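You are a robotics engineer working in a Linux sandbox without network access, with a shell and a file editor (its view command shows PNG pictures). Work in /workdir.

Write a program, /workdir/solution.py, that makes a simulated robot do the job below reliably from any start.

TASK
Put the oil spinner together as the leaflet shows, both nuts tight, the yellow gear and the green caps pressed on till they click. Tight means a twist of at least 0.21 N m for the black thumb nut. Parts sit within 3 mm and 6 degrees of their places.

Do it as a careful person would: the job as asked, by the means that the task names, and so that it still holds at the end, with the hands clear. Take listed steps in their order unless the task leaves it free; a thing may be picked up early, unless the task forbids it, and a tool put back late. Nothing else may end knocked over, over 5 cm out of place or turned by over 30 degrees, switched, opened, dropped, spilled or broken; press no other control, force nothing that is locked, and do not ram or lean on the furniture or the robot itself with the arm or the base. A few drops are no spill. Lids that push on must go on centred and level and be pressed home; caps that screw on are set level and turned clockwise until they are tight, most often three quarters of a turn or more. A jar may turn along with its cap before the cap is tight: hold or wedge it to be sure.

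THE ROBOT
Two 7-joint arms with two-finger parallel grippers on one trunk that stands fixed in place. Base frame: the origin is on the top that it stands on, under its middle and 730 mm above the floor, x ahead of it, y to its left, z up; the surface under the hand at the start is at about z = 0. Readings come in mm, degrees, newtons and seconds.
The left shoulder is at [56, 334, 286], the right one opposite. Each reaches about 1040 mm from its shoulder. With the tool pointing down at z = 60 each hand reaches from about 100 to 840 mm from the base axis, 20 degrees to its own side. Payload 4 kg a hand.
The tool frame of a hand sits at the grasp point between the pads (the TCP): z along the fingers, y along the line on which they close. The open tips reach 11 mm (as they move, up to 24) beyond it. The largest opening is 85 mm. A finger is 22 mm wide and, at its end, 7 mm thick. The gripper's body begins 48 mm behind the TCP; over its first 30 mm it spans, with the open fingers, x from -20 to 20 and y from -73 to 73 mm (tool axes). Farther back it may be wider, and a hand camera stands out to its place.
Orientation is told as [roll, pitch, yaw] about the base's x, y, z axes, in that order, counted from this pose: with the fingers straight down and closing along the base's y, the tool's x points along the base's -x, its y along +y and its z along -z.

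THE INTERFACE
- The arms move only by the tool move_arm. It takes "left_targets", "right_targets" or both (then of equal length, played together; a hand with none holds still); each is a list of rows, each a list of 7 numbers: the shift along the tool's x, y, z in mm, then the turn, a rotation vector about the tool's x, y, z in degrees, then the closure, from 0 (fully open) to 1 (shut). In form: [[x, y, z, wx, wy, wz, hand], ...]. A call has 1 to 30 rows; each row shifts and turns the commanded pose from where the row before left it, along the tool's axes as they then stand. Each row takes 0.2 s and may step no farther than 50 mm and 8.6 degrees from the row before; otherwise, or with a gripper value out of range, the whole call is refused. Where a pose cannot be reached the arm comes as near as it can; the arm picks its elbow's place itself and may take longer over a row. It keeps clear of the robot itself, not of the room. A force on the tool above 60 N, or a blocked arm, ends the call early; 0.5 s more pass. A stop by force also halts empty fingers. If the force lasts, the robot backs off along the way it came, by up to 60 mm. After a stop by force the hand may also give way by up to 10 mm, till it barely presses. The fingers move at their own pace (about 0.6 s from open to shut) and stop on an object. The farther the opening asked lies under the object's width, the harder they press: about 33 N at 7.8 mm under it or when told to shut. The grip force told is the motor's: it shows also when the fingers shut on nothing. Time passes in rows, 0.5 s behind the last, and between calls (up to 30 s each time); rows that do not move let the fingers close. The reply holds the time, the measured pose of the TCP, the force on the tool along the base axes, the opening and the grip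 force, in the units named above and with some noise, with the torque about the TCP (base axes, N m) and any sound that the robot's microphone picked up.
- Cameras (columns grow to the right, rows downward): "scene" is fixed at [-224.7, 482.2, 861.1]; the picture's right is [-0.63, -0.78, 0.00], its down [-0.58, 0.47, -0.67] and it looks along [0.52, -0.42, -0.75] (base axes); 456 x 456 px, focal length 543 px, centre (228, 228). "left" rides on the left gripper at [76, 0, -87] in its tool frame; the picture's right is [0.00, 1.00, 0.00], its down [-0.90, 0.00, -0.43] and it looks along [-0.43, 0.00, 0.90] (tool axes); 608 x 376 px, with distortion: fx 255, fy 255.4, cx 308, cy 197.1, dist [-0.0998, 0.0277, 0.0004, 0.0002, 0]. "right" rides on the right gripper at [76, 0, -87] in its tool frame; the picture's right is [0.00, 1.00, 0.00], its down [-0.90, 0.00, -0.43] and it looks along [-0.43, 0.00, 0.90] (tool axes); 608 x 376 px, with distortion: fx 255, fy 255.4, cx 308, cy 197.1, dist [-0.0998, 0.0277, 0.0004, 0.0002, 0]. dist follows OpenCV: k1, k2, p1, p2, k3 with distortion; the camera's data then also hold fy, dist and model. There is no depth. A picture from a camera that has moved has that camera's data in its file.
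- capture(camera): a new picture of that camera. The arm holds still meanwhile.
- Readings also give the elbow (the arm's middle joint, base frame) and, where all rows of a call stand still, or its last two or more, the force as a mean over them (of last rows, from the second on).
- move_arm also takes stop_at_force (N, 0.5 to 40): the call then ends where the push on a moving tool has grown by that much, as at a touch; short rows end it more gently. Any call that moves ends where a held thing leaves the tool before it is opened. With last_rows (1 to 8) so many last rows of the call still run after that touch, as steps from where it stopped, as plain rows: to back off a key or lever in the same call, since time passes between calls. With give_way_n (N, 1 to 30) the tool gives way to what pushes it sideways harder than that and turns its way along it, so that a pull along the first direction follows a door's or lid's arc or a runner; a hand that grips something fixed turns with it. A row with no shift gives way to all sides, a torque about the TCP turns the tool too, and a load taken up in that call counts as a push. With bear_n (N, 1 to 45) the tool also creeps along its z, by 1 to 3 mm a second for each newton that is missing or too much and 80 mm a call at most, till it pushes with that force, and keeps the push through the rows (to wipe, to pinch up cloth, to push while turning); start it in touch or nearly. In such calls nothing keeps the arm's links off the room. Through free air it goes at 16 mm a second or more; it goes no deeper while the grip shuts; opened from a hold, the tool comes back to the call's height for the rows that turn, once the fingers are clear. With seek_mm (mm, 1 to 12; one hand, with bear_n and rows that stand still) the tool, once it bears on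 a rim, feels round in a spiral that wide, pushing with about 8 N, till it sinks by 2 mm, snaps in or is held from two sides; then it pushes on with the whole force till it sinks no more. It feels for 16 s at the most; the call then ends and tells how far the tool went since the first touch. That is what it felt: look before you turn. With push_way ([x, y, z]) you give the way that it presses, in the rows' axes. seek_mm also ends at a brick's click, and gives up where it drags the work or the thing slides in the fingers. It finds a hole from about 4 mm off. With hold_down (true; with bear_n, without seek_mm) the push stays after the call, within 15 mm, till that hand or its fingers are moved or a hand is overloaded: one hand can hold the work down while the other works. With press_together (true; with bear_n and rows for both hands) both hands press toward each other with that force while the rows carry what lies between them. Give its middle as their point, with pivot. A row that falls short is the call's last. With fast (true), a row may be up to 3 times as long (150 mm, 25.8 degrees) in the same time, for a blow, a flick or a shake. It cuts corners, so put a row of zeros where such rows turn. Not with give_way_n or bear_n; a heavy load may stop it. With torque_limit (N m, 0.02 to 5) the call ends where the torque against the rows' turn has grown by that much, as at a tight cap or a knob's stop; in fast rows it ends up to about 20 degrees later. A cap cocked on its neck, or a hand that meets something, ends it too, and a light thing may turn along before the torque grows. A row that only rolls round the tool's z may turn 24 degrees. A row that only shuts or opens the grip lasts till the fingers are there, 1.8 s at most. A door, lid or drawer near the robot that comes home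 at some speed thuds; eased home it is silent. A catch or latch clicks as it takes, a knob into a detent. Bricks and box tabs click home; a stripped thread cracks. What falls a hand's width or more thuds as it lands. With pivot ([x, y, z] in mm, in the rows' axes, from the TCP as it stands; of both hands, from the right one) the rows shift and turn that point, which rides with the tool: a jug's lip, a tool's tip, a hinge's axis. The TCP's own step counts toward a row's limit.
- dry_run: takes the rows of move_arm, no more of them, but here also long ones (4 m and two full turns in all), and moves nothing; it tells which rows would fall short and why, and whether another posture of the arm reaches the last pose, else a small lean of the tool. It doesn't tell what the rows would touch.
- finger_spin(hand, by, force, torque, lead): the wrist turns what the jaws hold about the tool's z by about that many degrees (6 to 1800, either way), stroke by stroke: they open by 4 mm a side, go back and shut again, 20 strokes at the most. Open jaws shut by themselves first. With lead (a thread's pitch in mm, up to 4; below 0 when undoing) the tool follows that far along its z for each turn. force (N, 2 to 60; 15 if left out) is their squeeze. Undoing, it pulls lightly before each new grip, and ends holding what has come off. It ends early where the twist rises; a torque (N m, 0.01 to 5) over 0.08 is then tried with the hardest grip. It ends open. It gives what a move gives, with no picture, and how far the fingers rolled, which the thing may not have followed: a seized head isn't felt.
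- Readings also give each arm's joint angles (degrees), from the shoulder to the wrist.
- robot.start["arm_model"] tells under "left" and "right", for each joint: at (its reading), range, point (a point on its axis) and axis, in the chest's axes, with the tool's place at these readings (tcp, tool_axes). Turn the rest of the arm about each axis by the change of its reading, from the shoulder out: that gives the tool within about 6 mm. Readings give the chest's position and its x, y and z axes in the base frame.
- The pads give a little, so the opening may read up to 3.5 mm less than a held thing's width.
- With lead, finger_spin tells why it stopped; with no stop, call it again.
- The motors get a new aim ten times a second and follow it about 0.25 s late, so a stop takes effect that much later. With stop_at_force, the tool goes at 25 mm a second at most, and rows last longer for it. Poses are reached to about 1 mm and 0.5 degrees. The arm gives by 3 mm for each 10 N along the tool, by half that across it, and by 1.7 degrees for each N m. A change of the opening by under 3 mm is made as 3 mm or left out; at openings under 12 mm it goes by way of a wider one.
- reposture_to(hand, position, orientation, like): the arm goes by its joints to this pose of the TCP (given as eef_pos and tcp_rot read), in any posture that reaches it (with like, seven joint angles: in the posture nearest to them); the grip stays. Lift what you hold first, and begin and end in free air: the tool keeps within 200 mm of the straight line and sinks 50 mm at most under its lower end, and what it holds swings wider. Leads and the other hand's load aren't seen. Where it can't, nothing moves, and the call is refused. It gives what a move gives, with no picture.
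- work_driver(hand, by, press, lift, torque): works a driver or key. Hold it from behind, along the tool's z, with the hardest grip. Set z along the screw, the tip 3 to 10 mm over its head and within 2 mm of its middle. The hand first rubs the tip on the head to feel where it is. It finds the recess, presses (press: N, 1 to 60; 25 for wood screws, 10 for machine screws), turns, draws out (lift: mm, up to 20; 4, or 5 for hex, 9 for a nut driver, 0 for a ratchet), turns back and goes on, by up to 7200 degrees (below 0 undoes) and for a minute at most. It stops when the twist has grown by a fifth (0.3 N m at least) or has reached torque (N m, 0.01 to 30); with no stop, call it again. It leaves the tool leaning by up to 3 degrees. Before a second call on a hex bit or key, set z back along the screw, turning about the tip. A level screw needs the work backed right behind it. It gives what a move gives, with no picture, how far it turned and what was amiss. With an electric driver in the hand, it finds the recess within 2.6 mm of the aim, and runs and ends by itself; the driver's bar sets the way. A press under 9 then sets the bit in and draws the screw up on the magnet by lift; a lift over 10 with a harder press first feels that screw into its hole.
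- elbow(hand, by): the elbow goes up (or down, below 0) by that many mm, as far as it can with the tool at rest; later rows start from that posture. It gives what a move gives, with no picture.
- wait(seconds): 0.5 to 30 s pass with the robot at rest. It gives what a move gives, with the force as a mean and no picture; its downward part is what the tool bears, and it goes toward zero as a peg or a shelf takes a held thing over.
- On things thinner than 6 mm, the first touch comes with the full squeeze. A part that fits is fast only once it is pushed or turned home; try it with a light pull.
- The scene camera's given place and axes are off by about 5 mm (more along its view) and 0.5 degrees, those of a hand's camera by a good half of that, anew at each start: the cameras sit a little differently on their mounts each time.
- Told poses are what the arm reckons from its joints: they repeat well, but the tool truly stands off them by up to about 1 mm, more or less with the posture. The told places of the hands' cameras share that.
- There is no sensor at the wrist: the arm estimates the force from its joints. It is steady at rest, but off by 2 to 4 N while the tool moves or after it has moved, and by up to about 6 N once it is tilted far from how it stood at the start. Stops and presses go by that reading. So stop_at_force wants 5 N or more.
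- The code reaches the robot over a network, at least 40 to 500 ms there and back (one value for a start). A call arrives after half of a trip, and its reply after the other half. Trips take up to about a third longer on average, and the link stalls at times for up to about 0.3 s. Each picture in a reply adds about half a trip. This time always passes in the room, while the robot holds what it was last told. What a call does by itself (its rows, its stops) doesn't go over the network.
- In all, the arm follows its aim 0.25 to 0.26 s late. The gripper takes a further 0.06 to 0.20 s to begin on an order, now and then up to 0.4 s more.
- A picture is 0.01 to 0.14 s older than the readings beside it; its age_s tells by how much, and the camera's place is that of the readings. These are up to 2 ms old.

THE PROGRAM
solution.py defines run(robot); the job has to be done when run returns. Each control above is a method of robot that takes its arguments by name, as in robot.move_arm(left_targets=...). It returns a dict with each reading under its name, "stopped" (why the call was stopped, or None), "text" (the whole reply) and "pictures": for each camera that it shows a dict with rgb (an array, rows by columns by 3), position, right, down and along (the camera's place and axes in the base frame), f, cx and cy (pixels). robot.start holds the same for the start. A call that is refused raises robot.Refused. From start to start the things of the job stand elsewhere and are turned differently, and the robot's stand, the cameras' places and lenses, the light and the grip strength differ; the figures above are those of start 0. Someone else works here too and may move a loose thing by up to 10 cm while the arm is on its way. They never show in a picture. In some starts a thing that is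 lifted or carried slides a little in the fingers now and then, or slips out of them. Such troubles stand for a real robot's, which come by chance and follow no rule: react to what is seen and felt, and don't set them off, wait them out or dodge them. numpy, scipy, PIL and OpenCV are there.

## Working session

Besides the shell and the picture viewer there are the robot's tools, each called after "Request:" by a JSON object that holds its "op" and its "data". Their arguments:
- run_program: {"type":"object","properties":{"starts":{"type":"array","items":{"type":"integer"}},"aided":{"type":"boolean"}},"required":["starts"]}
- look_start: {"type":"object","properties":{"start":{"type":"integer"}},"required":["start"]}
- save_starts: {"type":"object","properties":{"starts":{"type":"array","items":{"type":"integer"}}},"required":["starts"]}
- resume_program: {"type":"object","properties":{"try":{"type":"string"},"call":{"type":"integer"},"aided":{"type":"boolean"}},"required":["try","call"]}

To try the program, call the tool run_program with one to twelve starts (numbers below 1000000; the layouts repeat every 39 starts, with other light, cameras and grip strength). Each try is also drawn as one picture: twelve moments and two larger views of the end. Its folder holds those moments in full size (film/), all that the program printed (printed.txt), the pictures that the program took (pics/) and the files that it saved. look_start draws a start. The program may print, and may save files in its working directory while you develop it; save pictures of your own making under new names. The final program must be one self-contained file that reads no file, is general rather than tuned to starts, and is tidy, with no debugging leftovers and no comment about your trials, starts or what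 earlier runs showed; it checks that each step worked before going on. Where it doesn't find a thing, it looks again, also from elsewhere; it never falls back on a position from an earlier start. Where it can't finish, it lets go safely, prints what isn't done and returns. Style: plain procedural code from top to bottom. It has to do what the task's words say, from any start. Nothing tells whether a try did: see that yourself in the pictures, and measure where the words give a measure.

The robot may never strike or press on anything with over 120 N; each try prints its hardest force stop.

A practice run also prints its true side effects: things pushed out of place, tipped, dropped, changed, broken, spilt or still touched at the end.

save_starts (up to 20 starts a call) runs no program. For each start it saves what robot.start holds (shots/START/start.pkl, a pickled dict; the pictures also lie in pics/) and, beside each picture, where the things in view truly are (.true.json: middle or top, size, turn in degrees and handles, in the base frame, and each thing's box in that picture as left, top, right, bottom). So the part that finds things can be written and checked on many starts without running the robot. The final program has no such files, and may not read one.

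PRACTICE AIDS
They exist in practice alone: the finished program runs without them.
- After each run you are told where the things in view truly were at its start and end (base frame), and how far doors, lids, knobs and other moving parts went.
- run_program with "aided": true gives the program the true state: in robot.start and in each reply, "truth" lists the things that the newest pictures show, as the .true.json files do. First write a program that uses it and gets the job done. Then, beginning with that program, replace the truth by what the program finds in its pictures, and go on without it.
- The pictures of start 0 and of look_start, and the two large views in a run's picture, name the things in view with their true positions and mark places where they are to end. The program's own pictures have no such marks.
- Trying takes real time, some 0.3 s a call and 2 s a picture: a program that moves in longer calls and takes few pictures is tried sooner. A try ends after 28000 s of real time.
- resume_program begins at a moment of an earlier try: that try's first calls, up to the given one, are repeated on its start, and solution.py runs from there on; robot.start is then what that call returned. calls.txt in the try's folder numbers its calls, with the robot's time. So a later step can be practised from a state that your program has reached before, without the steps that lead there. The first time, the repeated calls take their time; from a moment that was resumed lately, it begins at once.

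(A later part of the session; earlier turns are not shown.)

```bash
cd /workdir; cat src/p2*.py
```

```text
# ---------------------------------------------------------------- pictures, and fitting a part's edges to them

FIXED, FREE = 1e-3, 30.0
ON_LEVEL = np.array([FREE, FREE, FIXED, FIXED, FIXED, FREE])    # how far x, y, z and the three turns may change
MOUNT_SPREAD = np.array([2.5, 2.5, 3.0, 0.4, 0.4, 0.4])


def make_view(camera, picture):
    """A picture with its camera's data; a hand's camera is placed by the hand's reading."""
    view = dict(camera=camera, image=cv2.GaussianBlur(picture["rgb"].astype(np.float32), (0, 0), 0.6),
                told=make_pose(picture["position"], Rotation.from_matrix(
                    np.array([picture["right"], picture["down"], picture["along"]]).T).as_matrix()),
                focal=np.array([picture["f"], picture.get("fy", picture["f"])]),
                centre=np.array([picture["cx"], picture["cy"]]), dist=picture.get("dist", np.zeros(5)))
    if camera in HANDS:
        view.update(tool=tool(camera), opening=opening(camera))
    return view


def look(camera):
    return make_view(camera, command("capture", camera=camera)["pictures"][camera])


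def nudge(change):
    return make_pose(change[:3], Rotation.from_rotvec(change[3:], degrees=True).as_matrix())


def eye_pose(view):
    return view["told"] @ nudge(state[view["camera"]]["mount"]) if view["camera"] in HANDS else view["told"]


def project(view, points):
    """Pixels of points in the base frame; those behind or far beside the camera land outside the picture."""
    eye = eye_pose(view)
    local = (points - eye[:3, 3]) @ eye[:3, :3]
    x, y = np.moveaxis(np.clip(local[..., :2] / np.maximum(local[..., 2:], 1.0), -2.2, 2.2), -1, 0)
    k1, k2, p1, p2, k3 = view["dist"]
    r2 = x * x + y * y
    scale = 1 + r2 * (k1 + r2 * (k2 + r2 * k3))
    bent = np.stack([x * scale + 2 * p1 * x * y + p2 * (r2 + 2 * x * x),
                     y * scale + p1 * (r2 + 2 * y * y) + 2 * p2 * x * y], -1)
    return bent * view["focal"] + view["centre"]


def in_picture(view, pixels, border=2.0):
    size = np.array(view["image"].shape[1::-1])
    return ((pixels >= border) & (pixels <= size - 1 - border)).all(-1)


def sample(image, pixels):
    flat = pixels.reshape(-1, pixels.shape[-2], 2).astype(np.float32)
    values = cv2.remap(image, flat[..., 0], flat[..., 1], cv2.INTER_LINEAR, borderMode=cv2.BORDER_REPLICATE)
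    return values.reshape(pixels.shape[:-1] + image.shape[2:])


def crosses_box(points, eye, low, high):
    """Whether the lines of sight from the points to the eye pass through a box."""
    ray = eye - points
    ray = np.where(abs(ray) < 1e-9, 1e-9, ray)
    a, b = (low - points) / ray, (high - points) / ray
    return np.maximum(np.minimum(a, b).max(-1), 0) < np.minimum(np.maximum(a, b).min(-1), 1)


def hidden_by(solids, pose, points, eye, grow):
    """Which points some solids, grown by so much, hide from the eye."""
    inverse = np.linalg.inv(pose)
    points, eye = carry(inverse, points), carry(inverse, eye)
    hidden = np.zeros(len(points), bool)
    for solid in solids:
        extra = grow - (0.45 * solid["bevel"] if grow < 0 else 0)
        z0, z1 = solid["z0"] - extra, solid["z1"] + extra
        if "half" in solid:
            x, y = np.array(solid["half"]) + extra
            hidden |= crosses_box(points, eye, np.array([-x, -y, z0]), np.array([x, y, z1]))
        elif solid["z1"] > solid["z0"]:
            start, ray = points - [solid["x"], 0, 0], eye - points
            rise = np.where(abs(ray[:, 2]) < 1e-9, 1e-9, ray[:, 2])
            a, b = np.sort(np.clip([(z0 - start[:, 2]) / rise, (z1 - start[:, 2]) / rise], 0, 1), axis=0)
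            nearest = np.clip(-(start * ray)[:, :2].sum(1) / ((ray[:, :2] ** 2).sum(1) + 1e-9), a, b)
            radii = [np.linalg.norm((start + t[:, None] * ray)[:, :2], axis=1) for t in (nearest, a, b)]
            hidden |= (b > a) & (radii[0] < solid["r"] + extra) & (np.maximum(*radii[1:]) > solid["bore"] - extra)
    return hidden


def hidden_by_hand(view, points):
    if "tool" not in view:
        return np.zeros(len(points), bool)
    inverse = np.linalg.inv(view["tool"])
    boxes = hand_blocks(view["opening"])
    boxes = boxes[boxes[:, 1, 0] < 30]
    return crosses_box(carry(inverse, points)[:, None], carry(inverse, eye_pose(view)[:3, 3]),
                       boxes[:, 0] - 1.5, boxes[:, 1] + 1.5).any(1)


def robot_feet():
    return [0 * UP] + [state[hand]["shoulder"] * [1, 1, 0] for hand in HANDS]


def hidden_by_robot(view, points):
    hidden = hidden_by_hand(view, points)
    for foot, height in zip(robot_feet(), (150, 330, 330)):
        hidden |= hidden_by([cylinder(50, 0, height)], make_pose(foot), points, eye_pose(view)[:3, 3], 0)
    return hidden


def edge_points(kind, eye, every):
    """Points on a part's clearest edges, or on every one, as seen from the eye in its own frame; their directions."""
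    edges = []    # points, the normals of the two faces that meet there, the bevel between them
    for solid in SHAPES[kind]:
        z0, z1, bevel = solid["z0"], solid["z1"], solid["bevel"]
        if "half" in solid:
            for axis, sign in ((0, 1), (0, -1), (1, 1), (1, -1)):
                out, along = sign * np.eye(3)[axis], np.eye(3)[1 - axis]
                span = solid["half"][1 - axis] - bevel - 2
                line = out * solid["half"][axis] + np.linspace(-span, span, int(8 + span / 4))[:, None] * along
                edges += [(line + z1 * UP, out, UP, bevel), (line + z0 * UP, out, -UP, 0.0)][:1 + (every or bevel > 0)]
            continue
        centre = np.array([solid["x"], 0, 0])
        around = np.linspace(0, 2 * np.pi, int(16 + 1.2 * solid["r"]), endpoint=False)
        out = np.stack([np.cos(around), np.sin(around), 0 * around], 1)
        rims = dict(top=(solid["r"], z1, out, UP, bevel), foot=(solid["r"], z0, out, -UP, 0.0),
                    hole=(solid["r"], z1, -out, UP, 0.0), mouth=(solid["r"], z0, -out, -UP, 0.0),
                    bore=(solid["bore"], z1, -out, UP, 0.0))
        for name in sorted({*solid["edges"], *(["top", "foot", "side"] if every and z1 > z0 + 3 else [])}):
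            if name in rims:
                radius, z, *faces = rims[name]
                edges.append((centre + radius * out + z * UP, *faces))
            elif np.hypot(*(eye - centre)[:2]) > 1.5 * solid["r"]:
                bearing = np.arctan2(*(eye - centre)[1::-1])
                spread = np.arccos(solid["r"] / np.hypot(*(eye - centre)[:2]))
                levels = np.linspace(z0 + 2, z1 - bevel - 2, int(3 + (z1 - z0) / 8))[:, None] * UP
                for angle in (bearing - spread, bearing + spread):
                    normal = np.array([np.cos(angle), np.sin(angle), 0])
                    edges.append((centre + solid["r"] * normal + levels, normal, np.cross(UP, normal), -1.0))
    points, first, second = (np.vstack([np.broadcast_to(edge[i], edge[0].shape) for edge in edges]) for i in range(3))
    bevel = np.concatenate([np.full(len(edge[0]), edge[3]) for edge in edges])
    sight, tangents = unit(eye - points), np.cross(first, second)
    facing = np.stack([(first * sight).sum(1), (second * sight).sum(1)]) > 0
    across = unit(np.cross(tangents, sight))
    across *= np.sign((across * (first + second)).sum(1, keepdims=True))
    points = points + np.maximum(bevel, 0)[:, None] * (across - first - second)
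    seen = (bevel < 0) | (facing[0] != facing[1]) | (facing.all(0) & (bevel < 0.5))
    return points[seen], tangents[seen]


def scan_edges(view, thing, reach):
    """The picture's contrast across each visible edge point of a part, within reach pixels of it."""
    pose, eye = thing["pose"], eye_pose(view)[:3, 3]
    every = "trial" in thing or lean_of(pose) > 8
    points, tangents = edge_points(thing["kind"], carry(np.linalg.inv(pose), eye), every)
    points, tangents = carry(pose, points), tangents @ pose[:3, :3].T
    pixels = project(view, points)
    seen = in_picture(view, pixels, 5) & ~hidden_by(SHAPES[thing["kind"]], pose, points, eye, -0.3)
    seen &= ~hidden_by_hand(view, points)
    for near in things:
        if near is not thing and not near["lost"] and seen.any():
            seen &= ~hidden_by(SHAPES[near["kind"]], near["pose"], points + 0.5 * UP, eye, 0.3)
    points, tangents, pixels = points[seen], tangents[seen], pixels[seen]
    if len(points) < 4:
        return None
    slopes = np.stack([project(view, points + 0.1 * axis) - pixels for axis in np.eye(3)], -1) / 0.1
    along = unit((slopes @ tangents[..., None])[..., 0])
    across = along[:, ::-1] * [1, -1]
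    offsets = np.arange(-reach - 0.5, reach + 0.6, 0.5)
    lines = pixels[:, None] + offsets[:, None] * across[:, None]
    colours = np.mean([sample(view["image"], lines + side * along[:, None]) for side in (-1.5, 0, 1.5)], 0)
    contrast = np.linalg.norm(colours[:, 2:] - colours[:, :-2], axis=-1)
    relative = contrast / (np.linalg.norm(colours[:, 1:-1], axis=-1) + 40)
    pull = (across[:, None] @ slopes)[:, 0]
    per_degree = np.radians(1.0)
    lens = eye_pose(view)[:3, :3]
    return dict(offsets=offsets[1:-1], contrast=contrast, strength=relative / (relative + 0.05), pixels=pixels,
                by_part=np.hstack([pull, per_degree * np.cross(points - pose[:3, 3], pull)]),
                by_mount=-np.hstack([pull @ lens, per_degree * np.cross(points - eye, pull) @ lens]))


def move_thing(thing, change):
    pose = thing["pose"]
    thing["pose"] = make_pose(pose[:3, 3] + change[:3], nudge(change)[:3, :3] @ pose[:3, :3])


def search_fit(views, thing, within, axes=np.eye(3)[:2]):
    """Shifts a part along two axes, and turns it if it is long, to where its edges meet most contrast."""
    scans = [scan for scan in (scan_edges(view, thing, int(2.4 * within) + 2) for view in views) if scan]
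    if not scans:
        return
    steps = np.linspace(-within, within, 2 * int(min(within * 1.5, 16)) + 1)
    turns = np.linspace(-within, within, 11) / 4 if thing["kind"] in ("base", "bridge") else [0.0]
    a, b, spin = (grid.reshape(-1, 1) for grid in np.meshgrid(steps, steps, turns))
    changes = np.hstack([a * axes[0] + b * axes[1], 0 * spin, 0 * spin, spin]).astype(np.float32)
    score = 0
    for scan in scans:
        some = slice(None, None, 1 + len(scan["pixels"]) // 120)
        strength = scan["strength"][some]
        index = np.round((changes @ scan["by_part"][some].T.astype(np.float32) - scan["offsets"][0]) * 2).astype(int)
        score = score + strength[np.arange(len(strength)), np.clip(index, 0, strength.shape[1] - 1)].sum(1)
    move_thing(thing, changes[np.argmax(score * (1 - 0.05 * np.hypot(a, b)[:, 0] / within))].astype(float))


def nearest_edges(scan, width):
    """For each edge point: how many pixels away the likeliest edge lies, and how clear it is."""
    contrast, offsets = scan["contrast"], scan["offsets"]
    peaks = (contrast[:, 1:-1] >= contrast[:, :-2]) & (contrast[:, 1:-1] > contrast[:, 2:])
    merit = peaks * scan["strength"][:, 1:-1] * np.exp(-0.5 * (offsets[1:-1] / width) ** 2)
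    index, rows = merit.argmax(1) + 1, np.arange(len(contrast))
    left, middle, right = (contrast[rows, index + k] for k in (-1, 0, 1))
    fine = np.clip(0.5 * (right - left) / np.maximum(2 * middle - left - right, 1e-6), -1, 1)
    return offsets[index] + 0.5 * fine, scan["strength"][rows, index] * peaks.any(1)


def refine_fit(views, group, spread=ON_LEVEL, axes=np.eye(3), hand=None, widths=(2.5, 1.5, 1.0, 1.0)):
    """Least squares of the parts' poses, and of the hand's camera mount if a hand is named.

    The spread tells how far a part may shift along and turn about the axes. Each part gets its support:
    about 0.6 where clear edges lie all along its outline, 0.2 on bare table; its evidence also grows with their length.
    """
    total = np.zeros(6 * len(group) + 6)
    both = np.kron(np.eye(2), axes)
    prior = block_diag(*[both / np.square(spread) @ both.T] * len(group),
                       np.diag((MOUNT_SPREAD if hand else np.full(6, FIXED)) ** -2.0))
    for width in widths:
        rows, misses, weights = [np.zeros((0, len(total)))], [np.zeros(0)], [np.zeros(0)]
        for number, thing in enumerate(group):
            supports = [np.zeros(0)]
            for view in views:
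                scan = scan_edges(view, thing, int(2 * width) + 1)
                if scan:
                    miss, clear = nearest_edges(scan, width)
                    row = np.zeros((len(miss), len(total)))
                    row[:, 6 * number:6 * number + 6], row[:, -6:] = scan["by_part"], scan["by_mount"]
                    rows.append(row), misses.append(miss), weights.append(clear ** 2)
                    supports.append(clear * np.exp(-0.5 * (miss / 1.2) ** 2))
            supports = np.concatenate(supports)
            thing.update(support=supports.sum() / max(len(supports), 12), evidence=(supports - 0.43).sum())
        rows, misses, weights = np.vstack(rows), np.concatenate(misses), np.concatenate(weights)
        total[-6:] = state[hand]["mount"] if hand else 0
        change = np.zeros(len(total))
        for _ in range(4):
            robust = weights / (1 + ((misses - rows @ change) / (0.5 * width)) ** 2)
            change = np.linalg.solve(rows.T * robust @ rows + prior, rows.T @ (robust * misses) - prior @ total)
        total += change
        for number, thing in enumerate(group):
            move_thing(thing, change[6 * number:6 * number + 6])
        if hand:
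            state[hand]["mount"] = total[-6:].copy()


def fit_near(views, thing, within, spread=ON_LEVEL, widths=(2.5, 1.5, 1.0, 1.0)):
    """Searches and refines a part's pose; the loose bridge, which looks much alike all along, from several places."""
    start, fits = thing["pose"], []
    for along in range(-40, 41, 10) if thing["kind"] == "bridge" and not thing.get("step") else [0]:
        thing["pose"] = start @ level_pose(along, 0)
        search_fit(views, thing, within)
        refine_fit(views, [thing], spread, widths=widths)
        fits.append({key: thing[key] for key in ("pose", "support", "evidence")})
    thing.update(max(fits, key=lambda fit: fit["evidence"]))
```

```bash
cd /workdir; cat src/p3*.py
```

```text
# ---------------------------------------------------------------- finding parts in pictures

# Colours as logarithms relative to the table's: lightness, red over green, green over blue; then their spreads.
COLOURS = dict(
    table=((-0.03, 0.0, 0.0), (0.33, 0.06, 0.085)), blue=((0.3, -0.62, -0.38), (0.6, 0.22, 0.14)),
    red=((0.1, 0.48, -0.04), (0.4, 0.18, 0.15)), orange=((0.35, 0.24, 0.44), (0.4, 0.17, 0.32)),
    yellow=((0.3, -0.09, 0.6), (0.5, 0.15, 0.42)), green=((0.15, -0.66, 0.3), (0.5, 0.26, 0.24)),
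    black=((-0.45, -0.21, -0.17), (0.55, 0.08, 0.11)), white=((0.8, -0.22, -0.16), (0.42, 0.09, 0.11)),
    steel=((0.4, -0.22, -0.19), (0.9, 0.09, 0.13)))

# How a part looks from above: its colour, the height of that face, its half length and half width or its radii.
FACES = dict(base=("blue", 14, 138, 54), bridge=("blue", 12, 137, 16), lid=("white", 9, 72, 18),
             basket=("steel", 46, 55, 0), tub=("steel", 74, 70, 0), pad=("red", 10, 28, 11),
             crank=("orange", 12, 32, 0), white=("white", 12, 18, 4), bush=("yellow", 9, 11, 4),
             yellow=("yellow", 14, 11, 0), nut=("black", 14, 14, 0), cap=("green", 12, 8, 0))
LONG = ("base", "bridge")
LARGE = LONG + ("tub", "basket", "lid")


def tints(logs):
    return logs @ np.array([[1 / 3, 1, 0], [1 / 3, -1, 1], [1 / 3, 0, -1]], np.float32)


def table_colour(view):
    """The commonest colour, as logarithms, where a picture shows known table or the table before the shoulders."""
    points = map_points(0, 5)
    known = state["table"][2::5, 2::5].copy()
    for hand in HANDS:
        known |= np.linalg.norm(points - ready_pose(hand, 0)[:3, 3] * [0.7, 1, 0], axis=-1) < 190
    points = points[known & in_picture(view, project(view, points))]
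    points = points[~hidden_by_robot(view, points)]
    if len(points) < 50:
        return np.log([115.0, 95.0, 80.0])
    logs = np.log(sample(view["image"], project(view, points)[None])[0] + 8)
    colour = np.median(logs[tints(logs)[:, 1] >= np.percentile(tints(logs)[:, 1], 40)], 0)
    for _ in range(4):
        weight = np.exp(-0.5 * ((tints(logs - colour) / [0.35, 0.07, 0.07]) ** 2).sum(1))
        colour = weight @ logs / weight.sum()
    return colour


def relative_tints(view):
    """A picture's tints relative to the table's nearby. Shade darkens the table, and cools both of its ratios alike."""
    whole = tints(np.log(view["image"] + 8))
    small = cv2.resize(whole, None, fx=0.25, fy=0.25, interpolation=cv2.INTER_AREA)
    field = tints(table_colour(view)).astype(np.float32)
    light, redness, warmth = np.moveaxis(small - field, -1, 0)
    table = ((light + 0.3) / 1.0) ** 4 + ((redness - 0.65 * warmth) / 0.06) ** 2 + ((warmth - 0.02) / 0.2) ** 4 < 1
    table = cv2.erode(table.astype(np.float32), np.ones((3, 3)))[..., None]
    for blur, inertia in ((10, 0.002), (3, 0.05)):
        field = (cv2.GaussianBlur(small * table, (0, 0), blur) + inertia * field) / (
            cv2.GaussianBlur(table, (0, 0), blur)[..., None] + inertia)
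    return whole - cv2.resize(field, whole.shape[1::-1])


def likeness(view, colour):
    """For each pixel, from 0 to 1, how well it matches a colour; in glaring light a colour may fade toward white."""
    if "tints" not in view:
        view["tints"] = relative_tints(view)
    if colour not in view:
        middle, spread = np.array(COLOURS[colour], np.float32)
        glare = np.clip((view["image"].max(-1, keepdims=True) - 215) / 25, 0, 1)
        to_white = (COLOURS["white"][0] - middle) * [0, 1, 1] * (colour != "table")
        miss = np.min([(((view["tints"] - middle - fade * to_white) / spread / (1 - fade * [0, 0.6, 0.6])) ** 2).sum(-1)
                       for fade in (0 * glare, 0.3 * glare, 0.6 * glare)], 0)
        view[colour] = (1 / (1 + miss ** 3 / 12)).astype(np.float32)
        if colour != "table":
            view[colour] *= 1 - likeness(view, "table")
    return view[colour]


def likeness_in_any_light(view, colour):
    """The same in deep shade or full glare: a strong colour's hue matches it, however dark or bright it is."""
    white, brightest = np.array(COLOURS["white"][0][1:]), view["image"].max(-1)
    match = np.maximum(likeness(view, colour), brightest < 30 if colour == "black" else brightest > 248)
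    if colour in ("black", "white"):
        return match
    ratio = (view["tints"][..., 1:] - white) @ [1, 1j] / ((COLOURS[colour][0][1:] - white) @ [1, 1j])
    return np.maximum(match, (ratio.real > 0.55) & (abs(np.angle(ratio, deg=True)) < 28))


def map_points(z, step=1):
    """The middles of the map's cells, or of blocks of them, at a height."""
    x, y = (low + CELL * (np.arange(size // step) * step + (step - 1) / 2) for low, size in zip(MAP_LOW, MAP_SIZE))
    return np.stack(np.broadcast_arrays(x[:, None], y, z), -1)


def from_above(view, colour, z):
    """A picture's likeness to a colour, laid on the map at a height, and how well each cell is seen."""
    points, eye = map_points(z, 5), eye_pose(view)[:3, 3]
    pixels = project(view, points)
    slant = np.linalg.norm(points[..., :2] - eye[:2], axis=-1) / (eye[2] - z)
    seen = in_picture(view, pixels, 6) & (slant < 1.5)
    seen[seen] = ~hidden_by_robot(view, points[seen])
    weight = cv2.erode(seen.astype(np.float32), np.ones((3, 3))) * np.exp(-(slant / 0.7) ** 2).astype(np.float32)
    return sample(likeness(view, colour), cv2.resize(pixels, MAP_SIZE[::-1])), cv2.resize(weight, MAP_SIZE[::-1])


def colour_map(views, colour, z):
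    total, weights = 0, 0.002
    for view in views:
        match, weight = from_above(view, colour, z)
        total, weights = total + match * weight, weights + weight
    return total / weights


def templates(kind, yaw, cell):
    """Averaging kernels for a part's face and for a band around it."""
    _, _, outer, second = FACES[kind]
    span = np.arange(-int((outer + 22) / cell), int((outer + 22) / cell) + 1) * cell
    x, y = np.tensordot(turn("z", -yaw)[:2, :2], np.meshgrid(span, span, indexing="ij"), 1)
    out = np.maximum(abs(x) - outer, abs(y) - second) if kind in LONG else np.hypot(x, y) - outer
    face = (out < 0) & (kind in LONG or np.hypot(x, y) >= second)
    return [mask.astype(np.float32) / mask.sum() for mask in (face, (out > 3) & (out < 13))]


def candidates(views, kind, floor, allowed):
    """The few poses on a floor where the pictures' colours suit a part best, each with its match from 0 to 1."""
    colour, height = FACES[kind][:2]
    step = 2 if kind in LONG else 1
    own, table = (colour_map(views, name, floor + height)[::step, ::step] for name in (colour, "table"))
    around, power = 1 - own, 3
    if floor == 0:
        around, power = around * (0.25 + 0.75 * table), 1
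        own = np.maximum(own, 0.3 * (1 - table)) * cv2.dilate(allowed.astype(np.uint8), disc(4))[::step, ::step]
    yaws = range(0, 180, 4) if kind in LONG else [0]
    scores = np.array([cv2.filter2D(own, -1, face) * cv2.filter2D(around, -1, band) ** power
                       for face, band in (templates(kind, yaw, CELL * step) for yaw in yaws)])
    best, found = scores.max(0) * allowed[::step, ::step], []
    while len(found) < 3 and best.max() > 0.12:
        i, j = np.unravel_index(best.argmax(), best.shape)
        x, y = MAP_LOW + CELL * step * np.array([i, j])
        found.append((float(best[i, j]), level_pose(x, y, floor, yaws[scores[:, i, j].argmax()])))
        cv2.circle(best, (int(j), int(i)), int((FACES[kind][2] + 10) / CELL / step), 0, -1)
    return found


def colour_at(views, colour, pose, points, match=likeness):
    """How well points of a part match a colour, on average over the pictures that show them."""
    points, values = carry(pose, points), [0.0]
    for view in views:
        pixels = project(view, points)
        seen = in_picture(view, pixels) & ~hidden_by_hand(view, points)
        values += list(sample(match(view, colour), pixels[None])[0, seen])
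    return sum(values) / max(len(values) - 1, 1)


def has_its_colour(views, thing):
    """Whether a part's colour shows where its body should be; steel and the clear lid have none of their own."""
    kind = thing["kind"]
    if kind in LARGE and kind != "bridge":
        return True
    body = SHAPES[kind][0]
    radius = body.get("r") or body["half"][1]
    points = [turn("z", angle) @ [0.7 * radius, 0, (body["z0"] + body["z1"]) / 2] for angle in range(0, 360, 20)]
    return colour_at(views, FACES[kind][0], thing["pose"], points, likeness_in_any_light) > 0.2


def turned_to_handle(view, pose):
    """The crank wheel's pose, turned so that its black handle lies where the picture shows it."""
    poses = [pose @ level_pose(0, 0, 0, yaw) for yaw in range(0, 360, 6)]
    match = np.array([colour_at([view], "black", turned, [(HANDLE_X, 0, z) for z in (15, 22, 30, 38)]) for turned in poses])
    return poses[sum(np.roll(match, shift) for shift in range(-2, 3)).argmax()]


def right_way_round(views, kind, pose):
    """A long part's pose or its reverse: whichever has the spindle, or the outer axle, where the plain blue is broken."""
    x, z = (SPINDLE_X, 40) if kind == "base" else (CRANK_X, 16)
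    poses = [pose, pose @ level_pose(0, 0, 0, 180)]
    points = np.array([carry(either, box_points((x - 8, -7, z), (x + 8, 7, z), 1.5)) for either in poses])
    spread = np.zeros(2)
    for view in views:
        pixels = project(view, points)
        if in_picture(view, pixels).all() and not hidden_by_hand(view, np.vstack(points)).any():
            spread += np.log(sample(view["image"], pixels) + 8).std(1).sum(1)
    return poses[spread.argmax()]


def steepest(views, pose, count=3):
    """The pictures that show a place most nearly from above."""
    point = pose[:3, 3][None] + 10 * UP
    views = [view for view in views if in_picture(view, project(view, point), 12)[0] and not hidden_by_hand(view, point)[0]]
    return sorted(views, key=lambda view: apart(eye_pose(view), pose))[:count]


def shows_hole(view, pose):
    """From 0 to 1, how dark a small part's middle is: that tells the bush from the gear of the same colour."""
    spots = carry(pose, [(0, 0, 11), (7, 0, 11), (-7, 0, 11), (0, 7, 11), (0, -7, 11)])
    middle, *ring = np.log(sample(view["image"], project(view, spots)[None])[0, :, 0] + 8)
    return float(np.clip((np.mean(ring) - middle) / 0.3, 0, 1))


def confirm(views, kind, pose):
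    """Fits a part's edges near a pose, in each picture by itself; gives the mean support and pose."""
    fits = []
    for view in steepest(views, pose):
        thing = dict(kind=kind, pose=pose)
        search_fit([view], thing, 8)
        refine_fit([view], [thing])
        if kind == "crank":
            thing["pose"] = turned_to_handle(view, thing["pose"])
            refine_fit([view], [thing])
        if kind in ("bush", "yellow"):
            thing["support"] *= 1 - 0.5 * abs(shows_hole(view, thing["pose"]) - (kind == "bush"))
        fits.append(thing)
    fits = sorted(fits, key=lambda fit: -fit["support"])[:2]
    if not fits:
        return 0.0, pose
    pose = make_pose(np.mean([fit["pose"][:3, 3] for fit in fits], 0), fits[0]["pose"][:3, :3])
    if kind in LONG:
        pose = right_way_round(steepest(views, pose, 4), kind, pose)
    return np.mean([fit["support"] for fit in fits]), pose


def under_robot(radius=62):
    mask = np.zeros(MAP_SIZE, np.uint8)
    for foot in robot_feet():
        cv2.circle(mask, [int(index) for index in cells(foot)[::-1]], int(radius / CELL), 1, -1)
    return mask > 0


def floors():
    """The table and the parts' wide flat tops: each height, with the cells where another part's middle may lie."""
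    heights = np.where((state["clutter"] < WALL) & ~under_robot(), 0, -1).astype(np.float32)
    for thing in things:
        if not (the("base") if thing["step"] else thing)["lost"]:
            draw_part(heights, thing["kind"], thing["pose"])
    found, heights = [], np.round(heights)
    for floor in np.unique(heights[heights >= 0]):
        flat = cv2.erode((heights == floor).astype(np.uint8), disc(4))
        _, labels, stats, _ = cv2.connectedComponentsWithStats(flat)
        wide = (stats[:, cv2.CC_STAT_AREA] * CELL ** 2 > 1200)[labels] & (flat > 0)
        if wide.any():
            found.append((float(floor), wide))
    return found


def matches(views, kind, places):
    """The likely poses of a part on some floors, the best first, each with a score from 0 to 1."""
    found = [(match, pose, allowed) for floor, allowed in places for match, pose in candidates(views, kind, floor, allowed)]
    scored = []
    for match, pose, allowed in sorted(found, key=lambda entry: -entry[0])[:5]:
        support, fitted = confirm(views, kind, pose)
        edges = np.clip((support - 0.25) / 0.35, 0, 1) * allowed[cells(fitted[:3, 3])]
        scored.append((match * max(edges, 0.3), fitted if edges > 0.3 else make_pose(pose[:3, 3], fitted[:3, :3])))
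    return sorted(scored, key=lambda entry: -entry[0])


def how_it_lies(views, kind, pose):
    """Fits a part to close views of a place: upright, fallen over, or propped on something."""
    def best_fit(starts, spread):
        trials = [dict(kind=kind, pose=start, trial=True) for start in starts]
        for trial in trials:
            fit_near(views, trial, 8, np.array([FREE, FREE, *spread, FREE]), (3, 2, 1.5, 1, 1))
        return max(trials, key=lambda trial: trial["evidence"])

    def rests(leans):
        yaws = yaw_of(pose) + np.arange(0, 360, 180 if kind in LONG else 30)
        return [rest_pose(kind, pose[:3, 3], yaw, lean) for lean in leans for yaw in yaws[:1 if lean == 180 else None]]

    upright = [pose, pose @ level_pose(0, 0, 0, 180)] if kind == "bridge" else [pose]
    best = best_fit(upright + rests(RESTS.get(kind, ())), (1, FIXED, FIXED))
    if best["support"] < (0.7 if kind in LARGE else 0.55) and kind != "base":
        leans = dict(bridge=(4, -4, 8, -8, 14, -14), crank=()).get(kind, (15, 35))
        loose = best_fit([best["pose"], pose] + rests(leans), (6, 8, 8))
        best = loose if loose["support"] > best["support"] + 0.08 else best
    found = best["pose"]
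    if lean_of(found) < (2.5 if kind in LARGE else 8):
        height = pose[2, 3] if abs(found[2, 3] - pose[2, 3]) < 3 else found[2, 3]
        best["pose"] = level_pose(*found[:2, 3], height, yaw_of(found))
    elif kind not in TURNED:
        downhill = np.degrees(np.arctan2(found[1, 2], found[0, 2]))
        best["pose"] = make_pose(found[:3, 3], turn("z", downhill) @ turn("y", lean_of(found)))
    return best


def table_outline(bare):
    """The cells within the outline of the larger patches of bare table, and of the hands' ready places."""
    _, labels, stats, _ = cv2.connectedComponentsWithStats(bare.astype(np.uint8))
    areas = stats[:, cv2.CC_STAT_AREA] * (np.arange(len(stats)) > 0)
    room = (areas > 0.25 * areas.max())[labels]
    for _ in range(4):    # the table's edges are straight: what sticks out over them is wall or floor
        room[:int(np.percentile(room.argmax(0)[room.any(0)], 20))] = False
        room = np.rot90(room)
    room = np.ascontiguousarray(room, np.uint8)
    for hand in HANDS:
        cv2.circle(room, [int(index) for index in cells(ready_pose(hand, 0)[:3, 3])[::-1]], int(140 / CELL), 1, -1)
    return cv2.erode(cv2.fillConvexPoly(room, cv2.convexHull(cv2.findNonZero(room)), 1), disc(8)) > 0


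def map_clutter(views):
    """Marks the bare table. What else stands on it counts as higher the wider it is; all beyond it as a wall."""
    points = map_points(0, 5)
    votes, seen, ever_bare = np.zeros(MAP_SIZE, np.float32), np.zeros(MAP_SIZE, np.float32), np.zeros(MAP_SIZE, bool)
    for view in views:
        if "bare" not in view:
            match, view["weight"] = from_above(view, "table", 0)
            bare = cv2.morphologyEx((match > 0.5).astype(np.uint8), cv2.MORPH_CLOSE, disc(2))
            view["bare"] = (cv2.morphologyEx(bare, cv2.MORPH_OPEN, disc(8)) > 0) & (view["weight"] > 0.015)
        behind = np.zeros(points.shape[:2], np.uint8)
        for thing in things:
            near = (view["weight"][2::5, 2::5] > 0) & (np.linalg.norm(points - thing["pose"][:3, 3], axis=-1) < 330)
            behind[near] |= hidden_by(SHAPES[thing["kind"]], thing["pose"], points[near], eye_pose(view)[:3, 3], 12)
        behind = np.kron(behind, np.ones((5, 5), np.uint8)) > 0
        votes += view["weight"] * np.select([view["bare"], behind], [1.0, 0.01], -0.6)
        seen += view["weight"]
        ever_bare |= view["bare"]
    other_things = ((votes <= 0) | (seen < 0.015)) & ~under_robot()
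    other_things = cv2.morphologyEx(other_things.astype(np.uint8), cv2.MORPH_OPEN, disc(6))
    inside = cv2.distanceTransform(other_things, cv2.DIST_L2, 5) * CELL
    room = table_outline(ever_bare & (votes > 0))
    state["clutter"] = np.select([~room, inside > 0], [WALL, np.minimum(60 + 1.8 * inside, TALLEST)]).astype(np.float32)
    state["table"] = room & (inside == 0) & ~under_robot()
```

```bash
cd /workdir; cat src/p4*.py src/p6*.py
```

```text
# ---------------------------------------------------------------- choosing the hand, the hold and the place

GRIPS = {    # the width between the pads; the heights over the part's underside of the finger tips and of the held band's top
    "pad": (56, 1.5, 10), "tub": (3, 52, 74), "bush": (22, 1.5, 10), "basket": (8, 70, 100), "lid": (32, 12, 26),
    "bridge": (32, 1.5, 12), "nut": (30, 4, 16), "yellow": (22, 3, 11.5), "white": (34, 1.5, 12),
    "crank": (62, 1.5, 12), "cap": (16, 4, 14)}
PEGS = dict(bridge=[(WHITE_X, 8), (CRANK_X, 8)], crank=[(HANDLE_X, 13.6)])    # where along the part, and how thick
TUB_WALL, HOVER = 69.3, 50.0
ALL_TURNS = tuple(range(0, 360, 15))
SIGHT = np.linspace([10, 0, -5], [76, 0, -137], 20)    # the line from a held part to the camera when that hovers over it


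def make_hold(price, tips, axes, width, play=7.0):
    """A hold, from the finger tips' place and the tool's axes in the part's frame; the open fingers leave some play."""
    in_hand = np.linalg.inv(make_pose(tips - finger_reach(width) * axes[:, 2], axes))
    return dict(price=price, in_hand=in_hand, width=width, open=width + 2 * play, slack=0.0)


def holds(kind, tilts):
    """The plain holds of a standing part."""
    width, tip, _ = GRIPS[kind]
    offsets = dict(tub=[(0, TUB_WALL), (0, -TUB_WALL)], bridge=[(x, 0) for x in (0, -30, 30, -60, 60, -85, 85)])
    yaws = dict(bridge=(0, 180), crank=(0, 180, 30, -30, 150, -150, 55, -55, 125, -125))
    return [make_hold(abs(tilt) / 2.5 + abs(x) / 6 + abs(np.sin(np.radians(yaw))),
                      np.array([x, y, tip + 11 * abs(np.sin(np.radians(tilt)))]), tool_axes(yaw, tilt), width,
                      10.0 if width < 10 else 7.0)
            for tilt, (x, y), yaw in product(tilts, offsets.get(kind, [(0, 0)]), yaws.get(kind, [0]))]


def seat_holds(kind):
    """The holds with which a part can be put on."""
    return holds(kind, (0,) if kind in ("bridge", "nut") + PRESSED else (0, 8, -8))


def turning_holds(kind, lean, goal):
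    """The holds that bring a part from one lean to another; each covers as much of it as the floor allows."""
    if lean < 40:
        return [dict(hold, price=hold["price"] / 2, in_hand=hold["in_hand"] @ level_pose(0, 0, 0, spin))
                for hold in holds(kind, (0, 15, -15, 30, -30)) for spin in ([0] if kind in TURNED else [0, 180])]
    width, low, high = GRIPS[kind]
    band, tips = np.linspace(low, high, 12)[:, None] * UP, box_points((-12, 0, low - 12), (12, 0, high + 12), 0.7)
    rests, found = [rest_pose(kind, 0 * UP, 0, angle) for angle in (lean, goal)], []
    for yaw, tilt in product((0, 180), range(-40, 61, 10)):
        axes, after = turn("y", -lean) @ tool_axes(yaw, tilt), tilt + (lean - goal) * (1 if yaw else -1)
        clear = np.min([carry(rest, tips + x * axes[:, 0])[:, 2] for rest in rests for x in (-11, 11)], 0) > 1.3
        on_pad = (band - tips[:, None]) @ axes
        cover = clear * np.clip(np.minimum(11 - abs(on_pad[..., 0]), -on_pad[..., 2]), 0, 4).mean(1)
        if -42 < after < 62 and cover.max() > 0.3:
            found.append(make_hold(2 / cover.max() + (abs(tilt) + abs(after)) / 20, tips[cover.argmax()], axes, width))
    return found


def end_holds(kind, lean):
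    """The holds of a small part that lies on its side, by its two ends."""
    length = part_points(kind)[:, 2].max()
    return [make_hold(3 + abs(tilt) / 5, np.array([GRIPS[kind][0] / 2 - 3 - abs(tilt) / 5, 0, length / 2]),
                      turn("y", -lean) @ tool_axes(yaw, tilt), length + abs(lean - 90) / 5)
            for yaw, tilt in product((90, -90), (0, 20, -20)) if 80 < lean < 115 and length < 30]


def peg_holds(kind):
    """The holds of a standing part by an axle or a handle."""
    return [make_hold(6 + abs(x) / 6 + abs(tilt) / 2.5, np.array([x, 0, 16 + abs(tilt) / 5]), tool_axes(yaw, tilt), width)
            for (x, width), yaw, tilt in product(PEGS.get(kind, []), ALL_TURNS, (0, 20, -20, 35, -35))]


def cramped(choices):
    """Some holds varied for a tight place: off the part's middle, higher up, with less play and nearer to the robot."""
    return [dict(hold, price=hold["price"] + 5 + abs(x) + z, in_hand=shifted(hold["in_hand"], x, 0, z),
                 open=max(hold["width"] + 7, 13), slack=1.0)
            for hold, x, z in product(choices, (0, -6, 6), (0, 3))]


def askew(thing, choices):
    """Some holds varied for a small part that lies against something: by its rim, or turned so that they must pull it round."""
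    middle = make_pose(middle_of(thing["kind"], thing["pose"]))
    turns = {yaw: np.linalg.inv(thing["pose"]) @ middle @ level_pose(0, 0, 0, yaw) @ np.linalg.inv(middle) @ thing["pose"]
             for yaw in (0, 25, -25)}
    return [dict(hold, price=hold["price"] + 5 + abs(x) + abs(yaw) / 4, open=hold["width"] + 7 + abs(yaw) / 4, slack=1.0,
                 in_hand=shifted(hold["in_hand"], x) @ turns[yaw])
            for hold, x, yaw in product(choices, (0, -6, 6, -11, 11), turns) if thing["kind"] not in LARGE]


def rate_tools(hand, tools, width, rise, room, slack=0.0):
    """The cost of tool poses that are entered from so far above: for crowding and for a strained arm."""
    points, cost = hand_points(round(width)), np.full(len(tools), np.inf)
    good = reachable(hand, tools, points, slack) & reachable(hand, shifted(tools, z=rise), points, slack)
    if good.any():
        joints = postures(hand, tools[good])[0]
        strain = abs(joints[:, 6]) / 200 + np.maximum(0, abs(joints[:, 3] - 85) - 50) / 8
        strain += np.maximum(0, abs(joints[:, 6]) - 162) + np.maximum(0, abs(joints[:, 4]) - 50) / 5
        cost[good] = crowding(tools[good], points, room) + strain + state["whim"] * state["dice"].random(good.sum())
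    return cost


def view_pose(hand, point, yaw, aside=51.0):
    """The tool pose, nearest to a yaw, that puts the camera so far aside of a point and lets it see what is under it."""
    yaws, heights = yaw + np.array(ALL_TURNS), height_map()
    tools = np.array([make_pose(point + (aside - 76) * tool_axes(a)[:, 0], tool_axes(a)) for a in yaws])
    cost = rate_tools(hand, tools, 85, 0, margins(heights)) + abs(wrap(yaws - yaw)) / 12
    for index in np.argsort(cost)[:min(np.isfinite(cost).sum(), 6)]:
        if gets_to(hand, tools[index], hand_points(85), heights):
            return tools[index]
    return None


def rate_hold(hand, kind, pose, hold, room, rise=HOVER, unseen=8.0):
    """The way for a hand to hold a part so at a pose, with its cost; a round part is turned to suit the hand."""
    spins = ALL_TURNS if kind not in TURNED and abs(pose[2, 2]) > 0.99 else [0]
    poses = np.array([pose @ level_pose(0, 0, 0, spin) for spin in spins])
    tools = poses @ np.linalg.inv(hold["in_hand"])
    cost = rate_tools(hand, tools, hold["open"], rise, room, hold["slack"]) + unseen * (headroom(tools, SIGHT, room[2][0]) < 0)
    return dict(hold, kind=kind, hand=hand, pose=poses[cost.argmin()], cost=cost.min())


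def rate_seat(hand, step, hold, room):
    return rate_hold(hand, step["kind"], seat_pose(step), hold, room, step["top"] - step["seat"] + 10, 0.0)


def ways_to_take(kind, pose, choices, room):
    """The ways to take a part with some holds, the cheapest first."""
    ways = [rate_hold(hand, kind, pose, hold, room) for hand, hold in product(HANDS, choices)]
    for way in ways:
        way["cost"] += way["price"] + 0.7 * state[way["hand"]]["parked"]
    return sorted((way for way in ways if np.isfinite(way["cost"])), key=lambda way: way["cost"])


def is_open(way, rise, room):
    """Whether a hold is possible, and a route leads from the hand's ready place to the part held so far above."""
    points = np.vstack([hand_points(round(way["open"])), carry(way["in_hand"], part_points(way["kind"]))])
    return np.isfinite(way["cost"]) and gets_to(
        way["hand"], shifted(way["pose"], z=rise) @ np.linalg.inv(way["in_hand"]), points, room[-1][0])


def open_ways(thing, choices, room):
    """The cheapest few ways to take a part that a route leads to."""
    ways = ways_to_take(thing["kind"], thing["pose"], choices, room)[:150]
    return list(islice((way for way in ways if is_open(way, 30, room)), 12))


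def ways_to_move(thing, room):
    """The ways to take a standing part just to move it: plain ones, else those for a tight place."""
    plain = holds(thing["kind"], (0, 10, -10, 20, -20, 30, -30, 40, -40)) + peg_holds(thing["kind"])
    return open_ways(thing, plain, room) or open_ways(thing, cramped(plain), room)


def way_to_seat(step, pose, room, seat_room):
    """The cheapest way for one hand to take a part from a pose to its seat; its cost is infinite if there is none."""
    best = dict(cost=np.inf)
    for way in ways_to_take(step["kind"], pose, seat_holds(step["kind"]), room):
        if way["cost"] < best["cost"]:
            seat = rate_seat(way["hand"], step, way, seat_room)
            stretch = max(0, apart(seat["pose"], make_pose(state[way["hand"]]["shoulder"])) - 620)
            cost = way["cost"] + seat["cost"] / 2 + stretch / 12
            if cost < best["cost"] and is_open(way, 30, room) and is_open(seat, step["top"] - step["seat"] + 8, seat_room):
                best = dict(way, cost=cost)
    return best


def free_spots(thing, lean, heights):
    """Poses on the bare table where a part has room at a lean, the nearest and roomiest first."""
    blocked = np.maximum(heights, np.where(state["table"], 0, 5)).astype(np.float32)
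    clearance = cv2.distanceTransform((blocked == 0).astype(np.uint8), cv2.DIST_L2, 5) * CELL
    spots = np.argwhere(clearance[::12, ::12] > 30) * 12 * CELL + MAP_LOW
    yaws = range(0, 360, 30) if thing["kind"] in TURNED or lean % 180 else [0]
    poses = np.array([level_pose(x, y, 0, yaw) for (x, y), yaw in product(spots, yaws)]).reshape(-1, 4, 4)
    rest = rest_pose(thing["kind"], 0 * UP, 0, lean)
    outline = carry(rest, part_points(thing["kind"])[::3]) * [1, 1, 0] + 0.5 * UP
    cost = 3 * crowding(poses, outline, margins(cv2.dilate(blocked, disc(8))))
    cost += np.linalg.norm(poses[:, :2, 3] - thing["pose"][:2, 3], axis=1) / 150
    cost += (200 if fallen(thing["pose"]) else 60) / clearance[cells(poses[:, :3, 3])]
    cost += 2 * under_robot(200)[cells(poses[:, :3, 3])]
    for place in state["shunned"]:
        cost[np.linalg.norm(poses[:, :2, 3] - place[:2], axis=1) < 100] = np.inf
    return poses[np.argsort(cost)[:np.isfinite(cost).sum()]] @ rest


def way_to_spot(thing, step, ways, lean=0):
    """One of the ways to hold a part, and a free spot where it can be set down so at a lean and be taken well later."""
    kind, heights = thing["kind"], height_map(thing, len(STEPS))
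    room, best, tried = margins(heights), (np.inf, None, None), 0
    seat_room = margins(height_map(thing, STEPS.index(step)))
    takers = [hand for hand in HANDS if any(is_open(rate_seat(hand, step, hold, seat_room),
                                                    step["top"] - step["seat"] + 8, seat_room) for hold in seat_holds(kind))]
    turning = turning_holds(kind, lean, max(lean - 90, 0))
    for spot in free_spots(thing, lean, heights):
        reach = {hand: np.linalg.norm(spot[:2, 3] - state[hand]["shoulder"][:2]) for hand in HANDS}
        if not any(280 < reach[hand] < 680 for hand in (takers if takers and not lean else HANDS)):
            continue
        for way in ways:
            put = rate_hold(way["hand"], kind, spot, way, room)
            if is_open(put, 25, room):
                later = ways_to_take(kind, put["pose"], turning, room) if lean else [way_to_seat(step, spot, room, seat_room)]
                cost = way["cost"] - ways[0]["cost"] + put["cost"] + min([50] + [next_way["cost"] for next_way in later])
                best = (cost + 0.1 * tried, way, put["pose"]) if cost + 0.1 * tried < best[0] else best
                tried += 1
                break
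        if best[0] < 5 + 7 * bool(lean) + 0.3 * tried or tried > 30:
            break
    if best[1] is None:
        raise Trouble(f"there is no free spot for the {NAMES[kind]}")
    return best[1:]


# ---------------------------------------------------------------- looking for the parts

SURVEY_HEIGHT = 305.0
SURE = 0.36    # the least score of a part that counts as found


def explore(hand, views):
    """Looks down on all of the table on this hand's side, working outward from what is known of it."""
    places = map_points(0)[..., :2]
    own, far = (np.linalg.norm(places - state[name]["shoulder"][:2], axis=-1) for name in (hand, other(hand)))
    untried = (own > 190) & (own < 700)
    wake(hand)
    views += views_from(hand, [ready_pose(hand, yaw) for yaw in (270, 90)])
    while True:
        map_clutter(views)
        room = (state["clutter"] < WALL).astype(np.uint8)
        wanted = np.where(room, 0.5, 0.02 * (cv2.blur(room * 255, (81, 81)) > 0)) * (own < np.minimum(far, 860))
        need = np.max([view["weight"] for view in views], 0) < wanted
        gain = cv2.blur(need.astype(np.float32), (121, 121)) * (untried & state["table"])
        gain *= cv2.distanceTransform(room, cv2.DIST_L2, 5) * CELL > 175
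        if gain.max() < 0.2:
            return
        gain /= 1 + np.linalg.norm(places - tool(hand)[:2, 3], axis=-1) / 600
        place = places[np.unravel_index(gain.argmax(), MAP_SIZE)]
        untried &= np.linalg.norm(places - place, axis=-1) > 120
        views += views_from(hand, [view_pose(hand, np.append(place, SURVEY_HEIGHT), yaw_of(tool(hand)))])


def survey():
    views = []
    for hand in sorted(HANDS, key=lambda hand: state[hand]["parked"]):
        explore(hand, views)
    return views


def find_again(thing, step):
    """Looks for a lost part on its peg, round the place where it was last, and then all over the table."""
    if step and step["kind"] == thing["kind"] and apart(thing["pose"], seat_pose(step)) < 70:
        thing["lost"] = not on_peg(inspect(nearest_hands(seat_pose(step))[0], step["x"]), thing, step)
    last = thing["pose"]
    for everywhere in (False, True):
        if not thing["lost"]:
            return
        views = survey() if everywhere else views_from(*look_round(last, [SURVEY_HEIGHT - 25]))
        for score, pose in matches(views, thing["kind"], floors())[:4] if views else []:
            if thing["kind"] == "base" and any(part["step"] for part in things) and pose[:2, 0] @ last[:2, 0] < 0:
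                pose = pose @ level_pose(0, 0, 0, 180)
            if thing["lost"] and score > (0.04 if everywhere else 0.1):
                place_thing(thing, pose)
                examine(thing, score > SURE)
        if thing["lost"]:
            place_thing(thing, last)
        if everywhere:
            map_clutter(views)
    if thing["lost"]:
        raise Trouble(f"the {NAMES[thing['kind']]} cannot be found")


def find_parts():
    """Maps the table and finds every part on it."""
    views = survey()
    things.clear()
    for kind in FACES:
        for _ in range(COUNT[kind]):
            score, pose = (matches(views, kind, floors()[:1]) + [(0.0, level_pose(300, 0))])[0]
            things.append(dict(kind=kind, pose=pose, step=None, lost=score < SURE, fast=False))
    for thing in things:
        if thing["lost"]:
            find_again(thing, None)
    map_clutter(views)
    state["mapped"] = True


# ---------------------------------------------------------------- the job

def work_on(step):
    """Tries a step till it is done; each new try starts from free air, with lost parts found and other holds."""
    for attempt in range(8):
        state["whim"] = min(attempt, 4)
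        try:
            if attempt:
                recover(step)
            if not state["mapped"]:
                find_parts()
            for thing in things:
                if thing["lost"]:
                    find_again(thing, step)
            if step is STEPS[0] and attempt < 4:
                clear_base()
            do_step(step)
            return True
        except Trouble as trouble:
            print(f"{NAMES[step['kind']]}: {trouble}")
    return False


def withdraw(step):
    """Lets go of what is held and stands both arms clear."""
    for action in (lambda: recover(step), lambda: park("left"), lambda: park("right")):
        try:
            action()
        except Trouble as trouble:
            print(trouble)


def run(robot):
    things.clear()
    state.update({"robot": robot, "reading": robot.start, "held": None, "heard": "", "inspected by": None,
                  "mapped": False, "clutter": np.zeros(MAP_SIZE, np.float32), "table": np.zeros(MAP_SIZE, bool),
                  "shunned": [], "whim": 0, "dice": np.random.default_rng(0)})
    read_arms()
    left = list(STEPS)
    while left and work_on(left[0]):
        left.pop(0)
    withdraw((left or STEPS)[0])
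    print("Not put on: " + ", ".join(NAMES[step["kind"]] for step in left) if left else "The oil spinner is together.")
```

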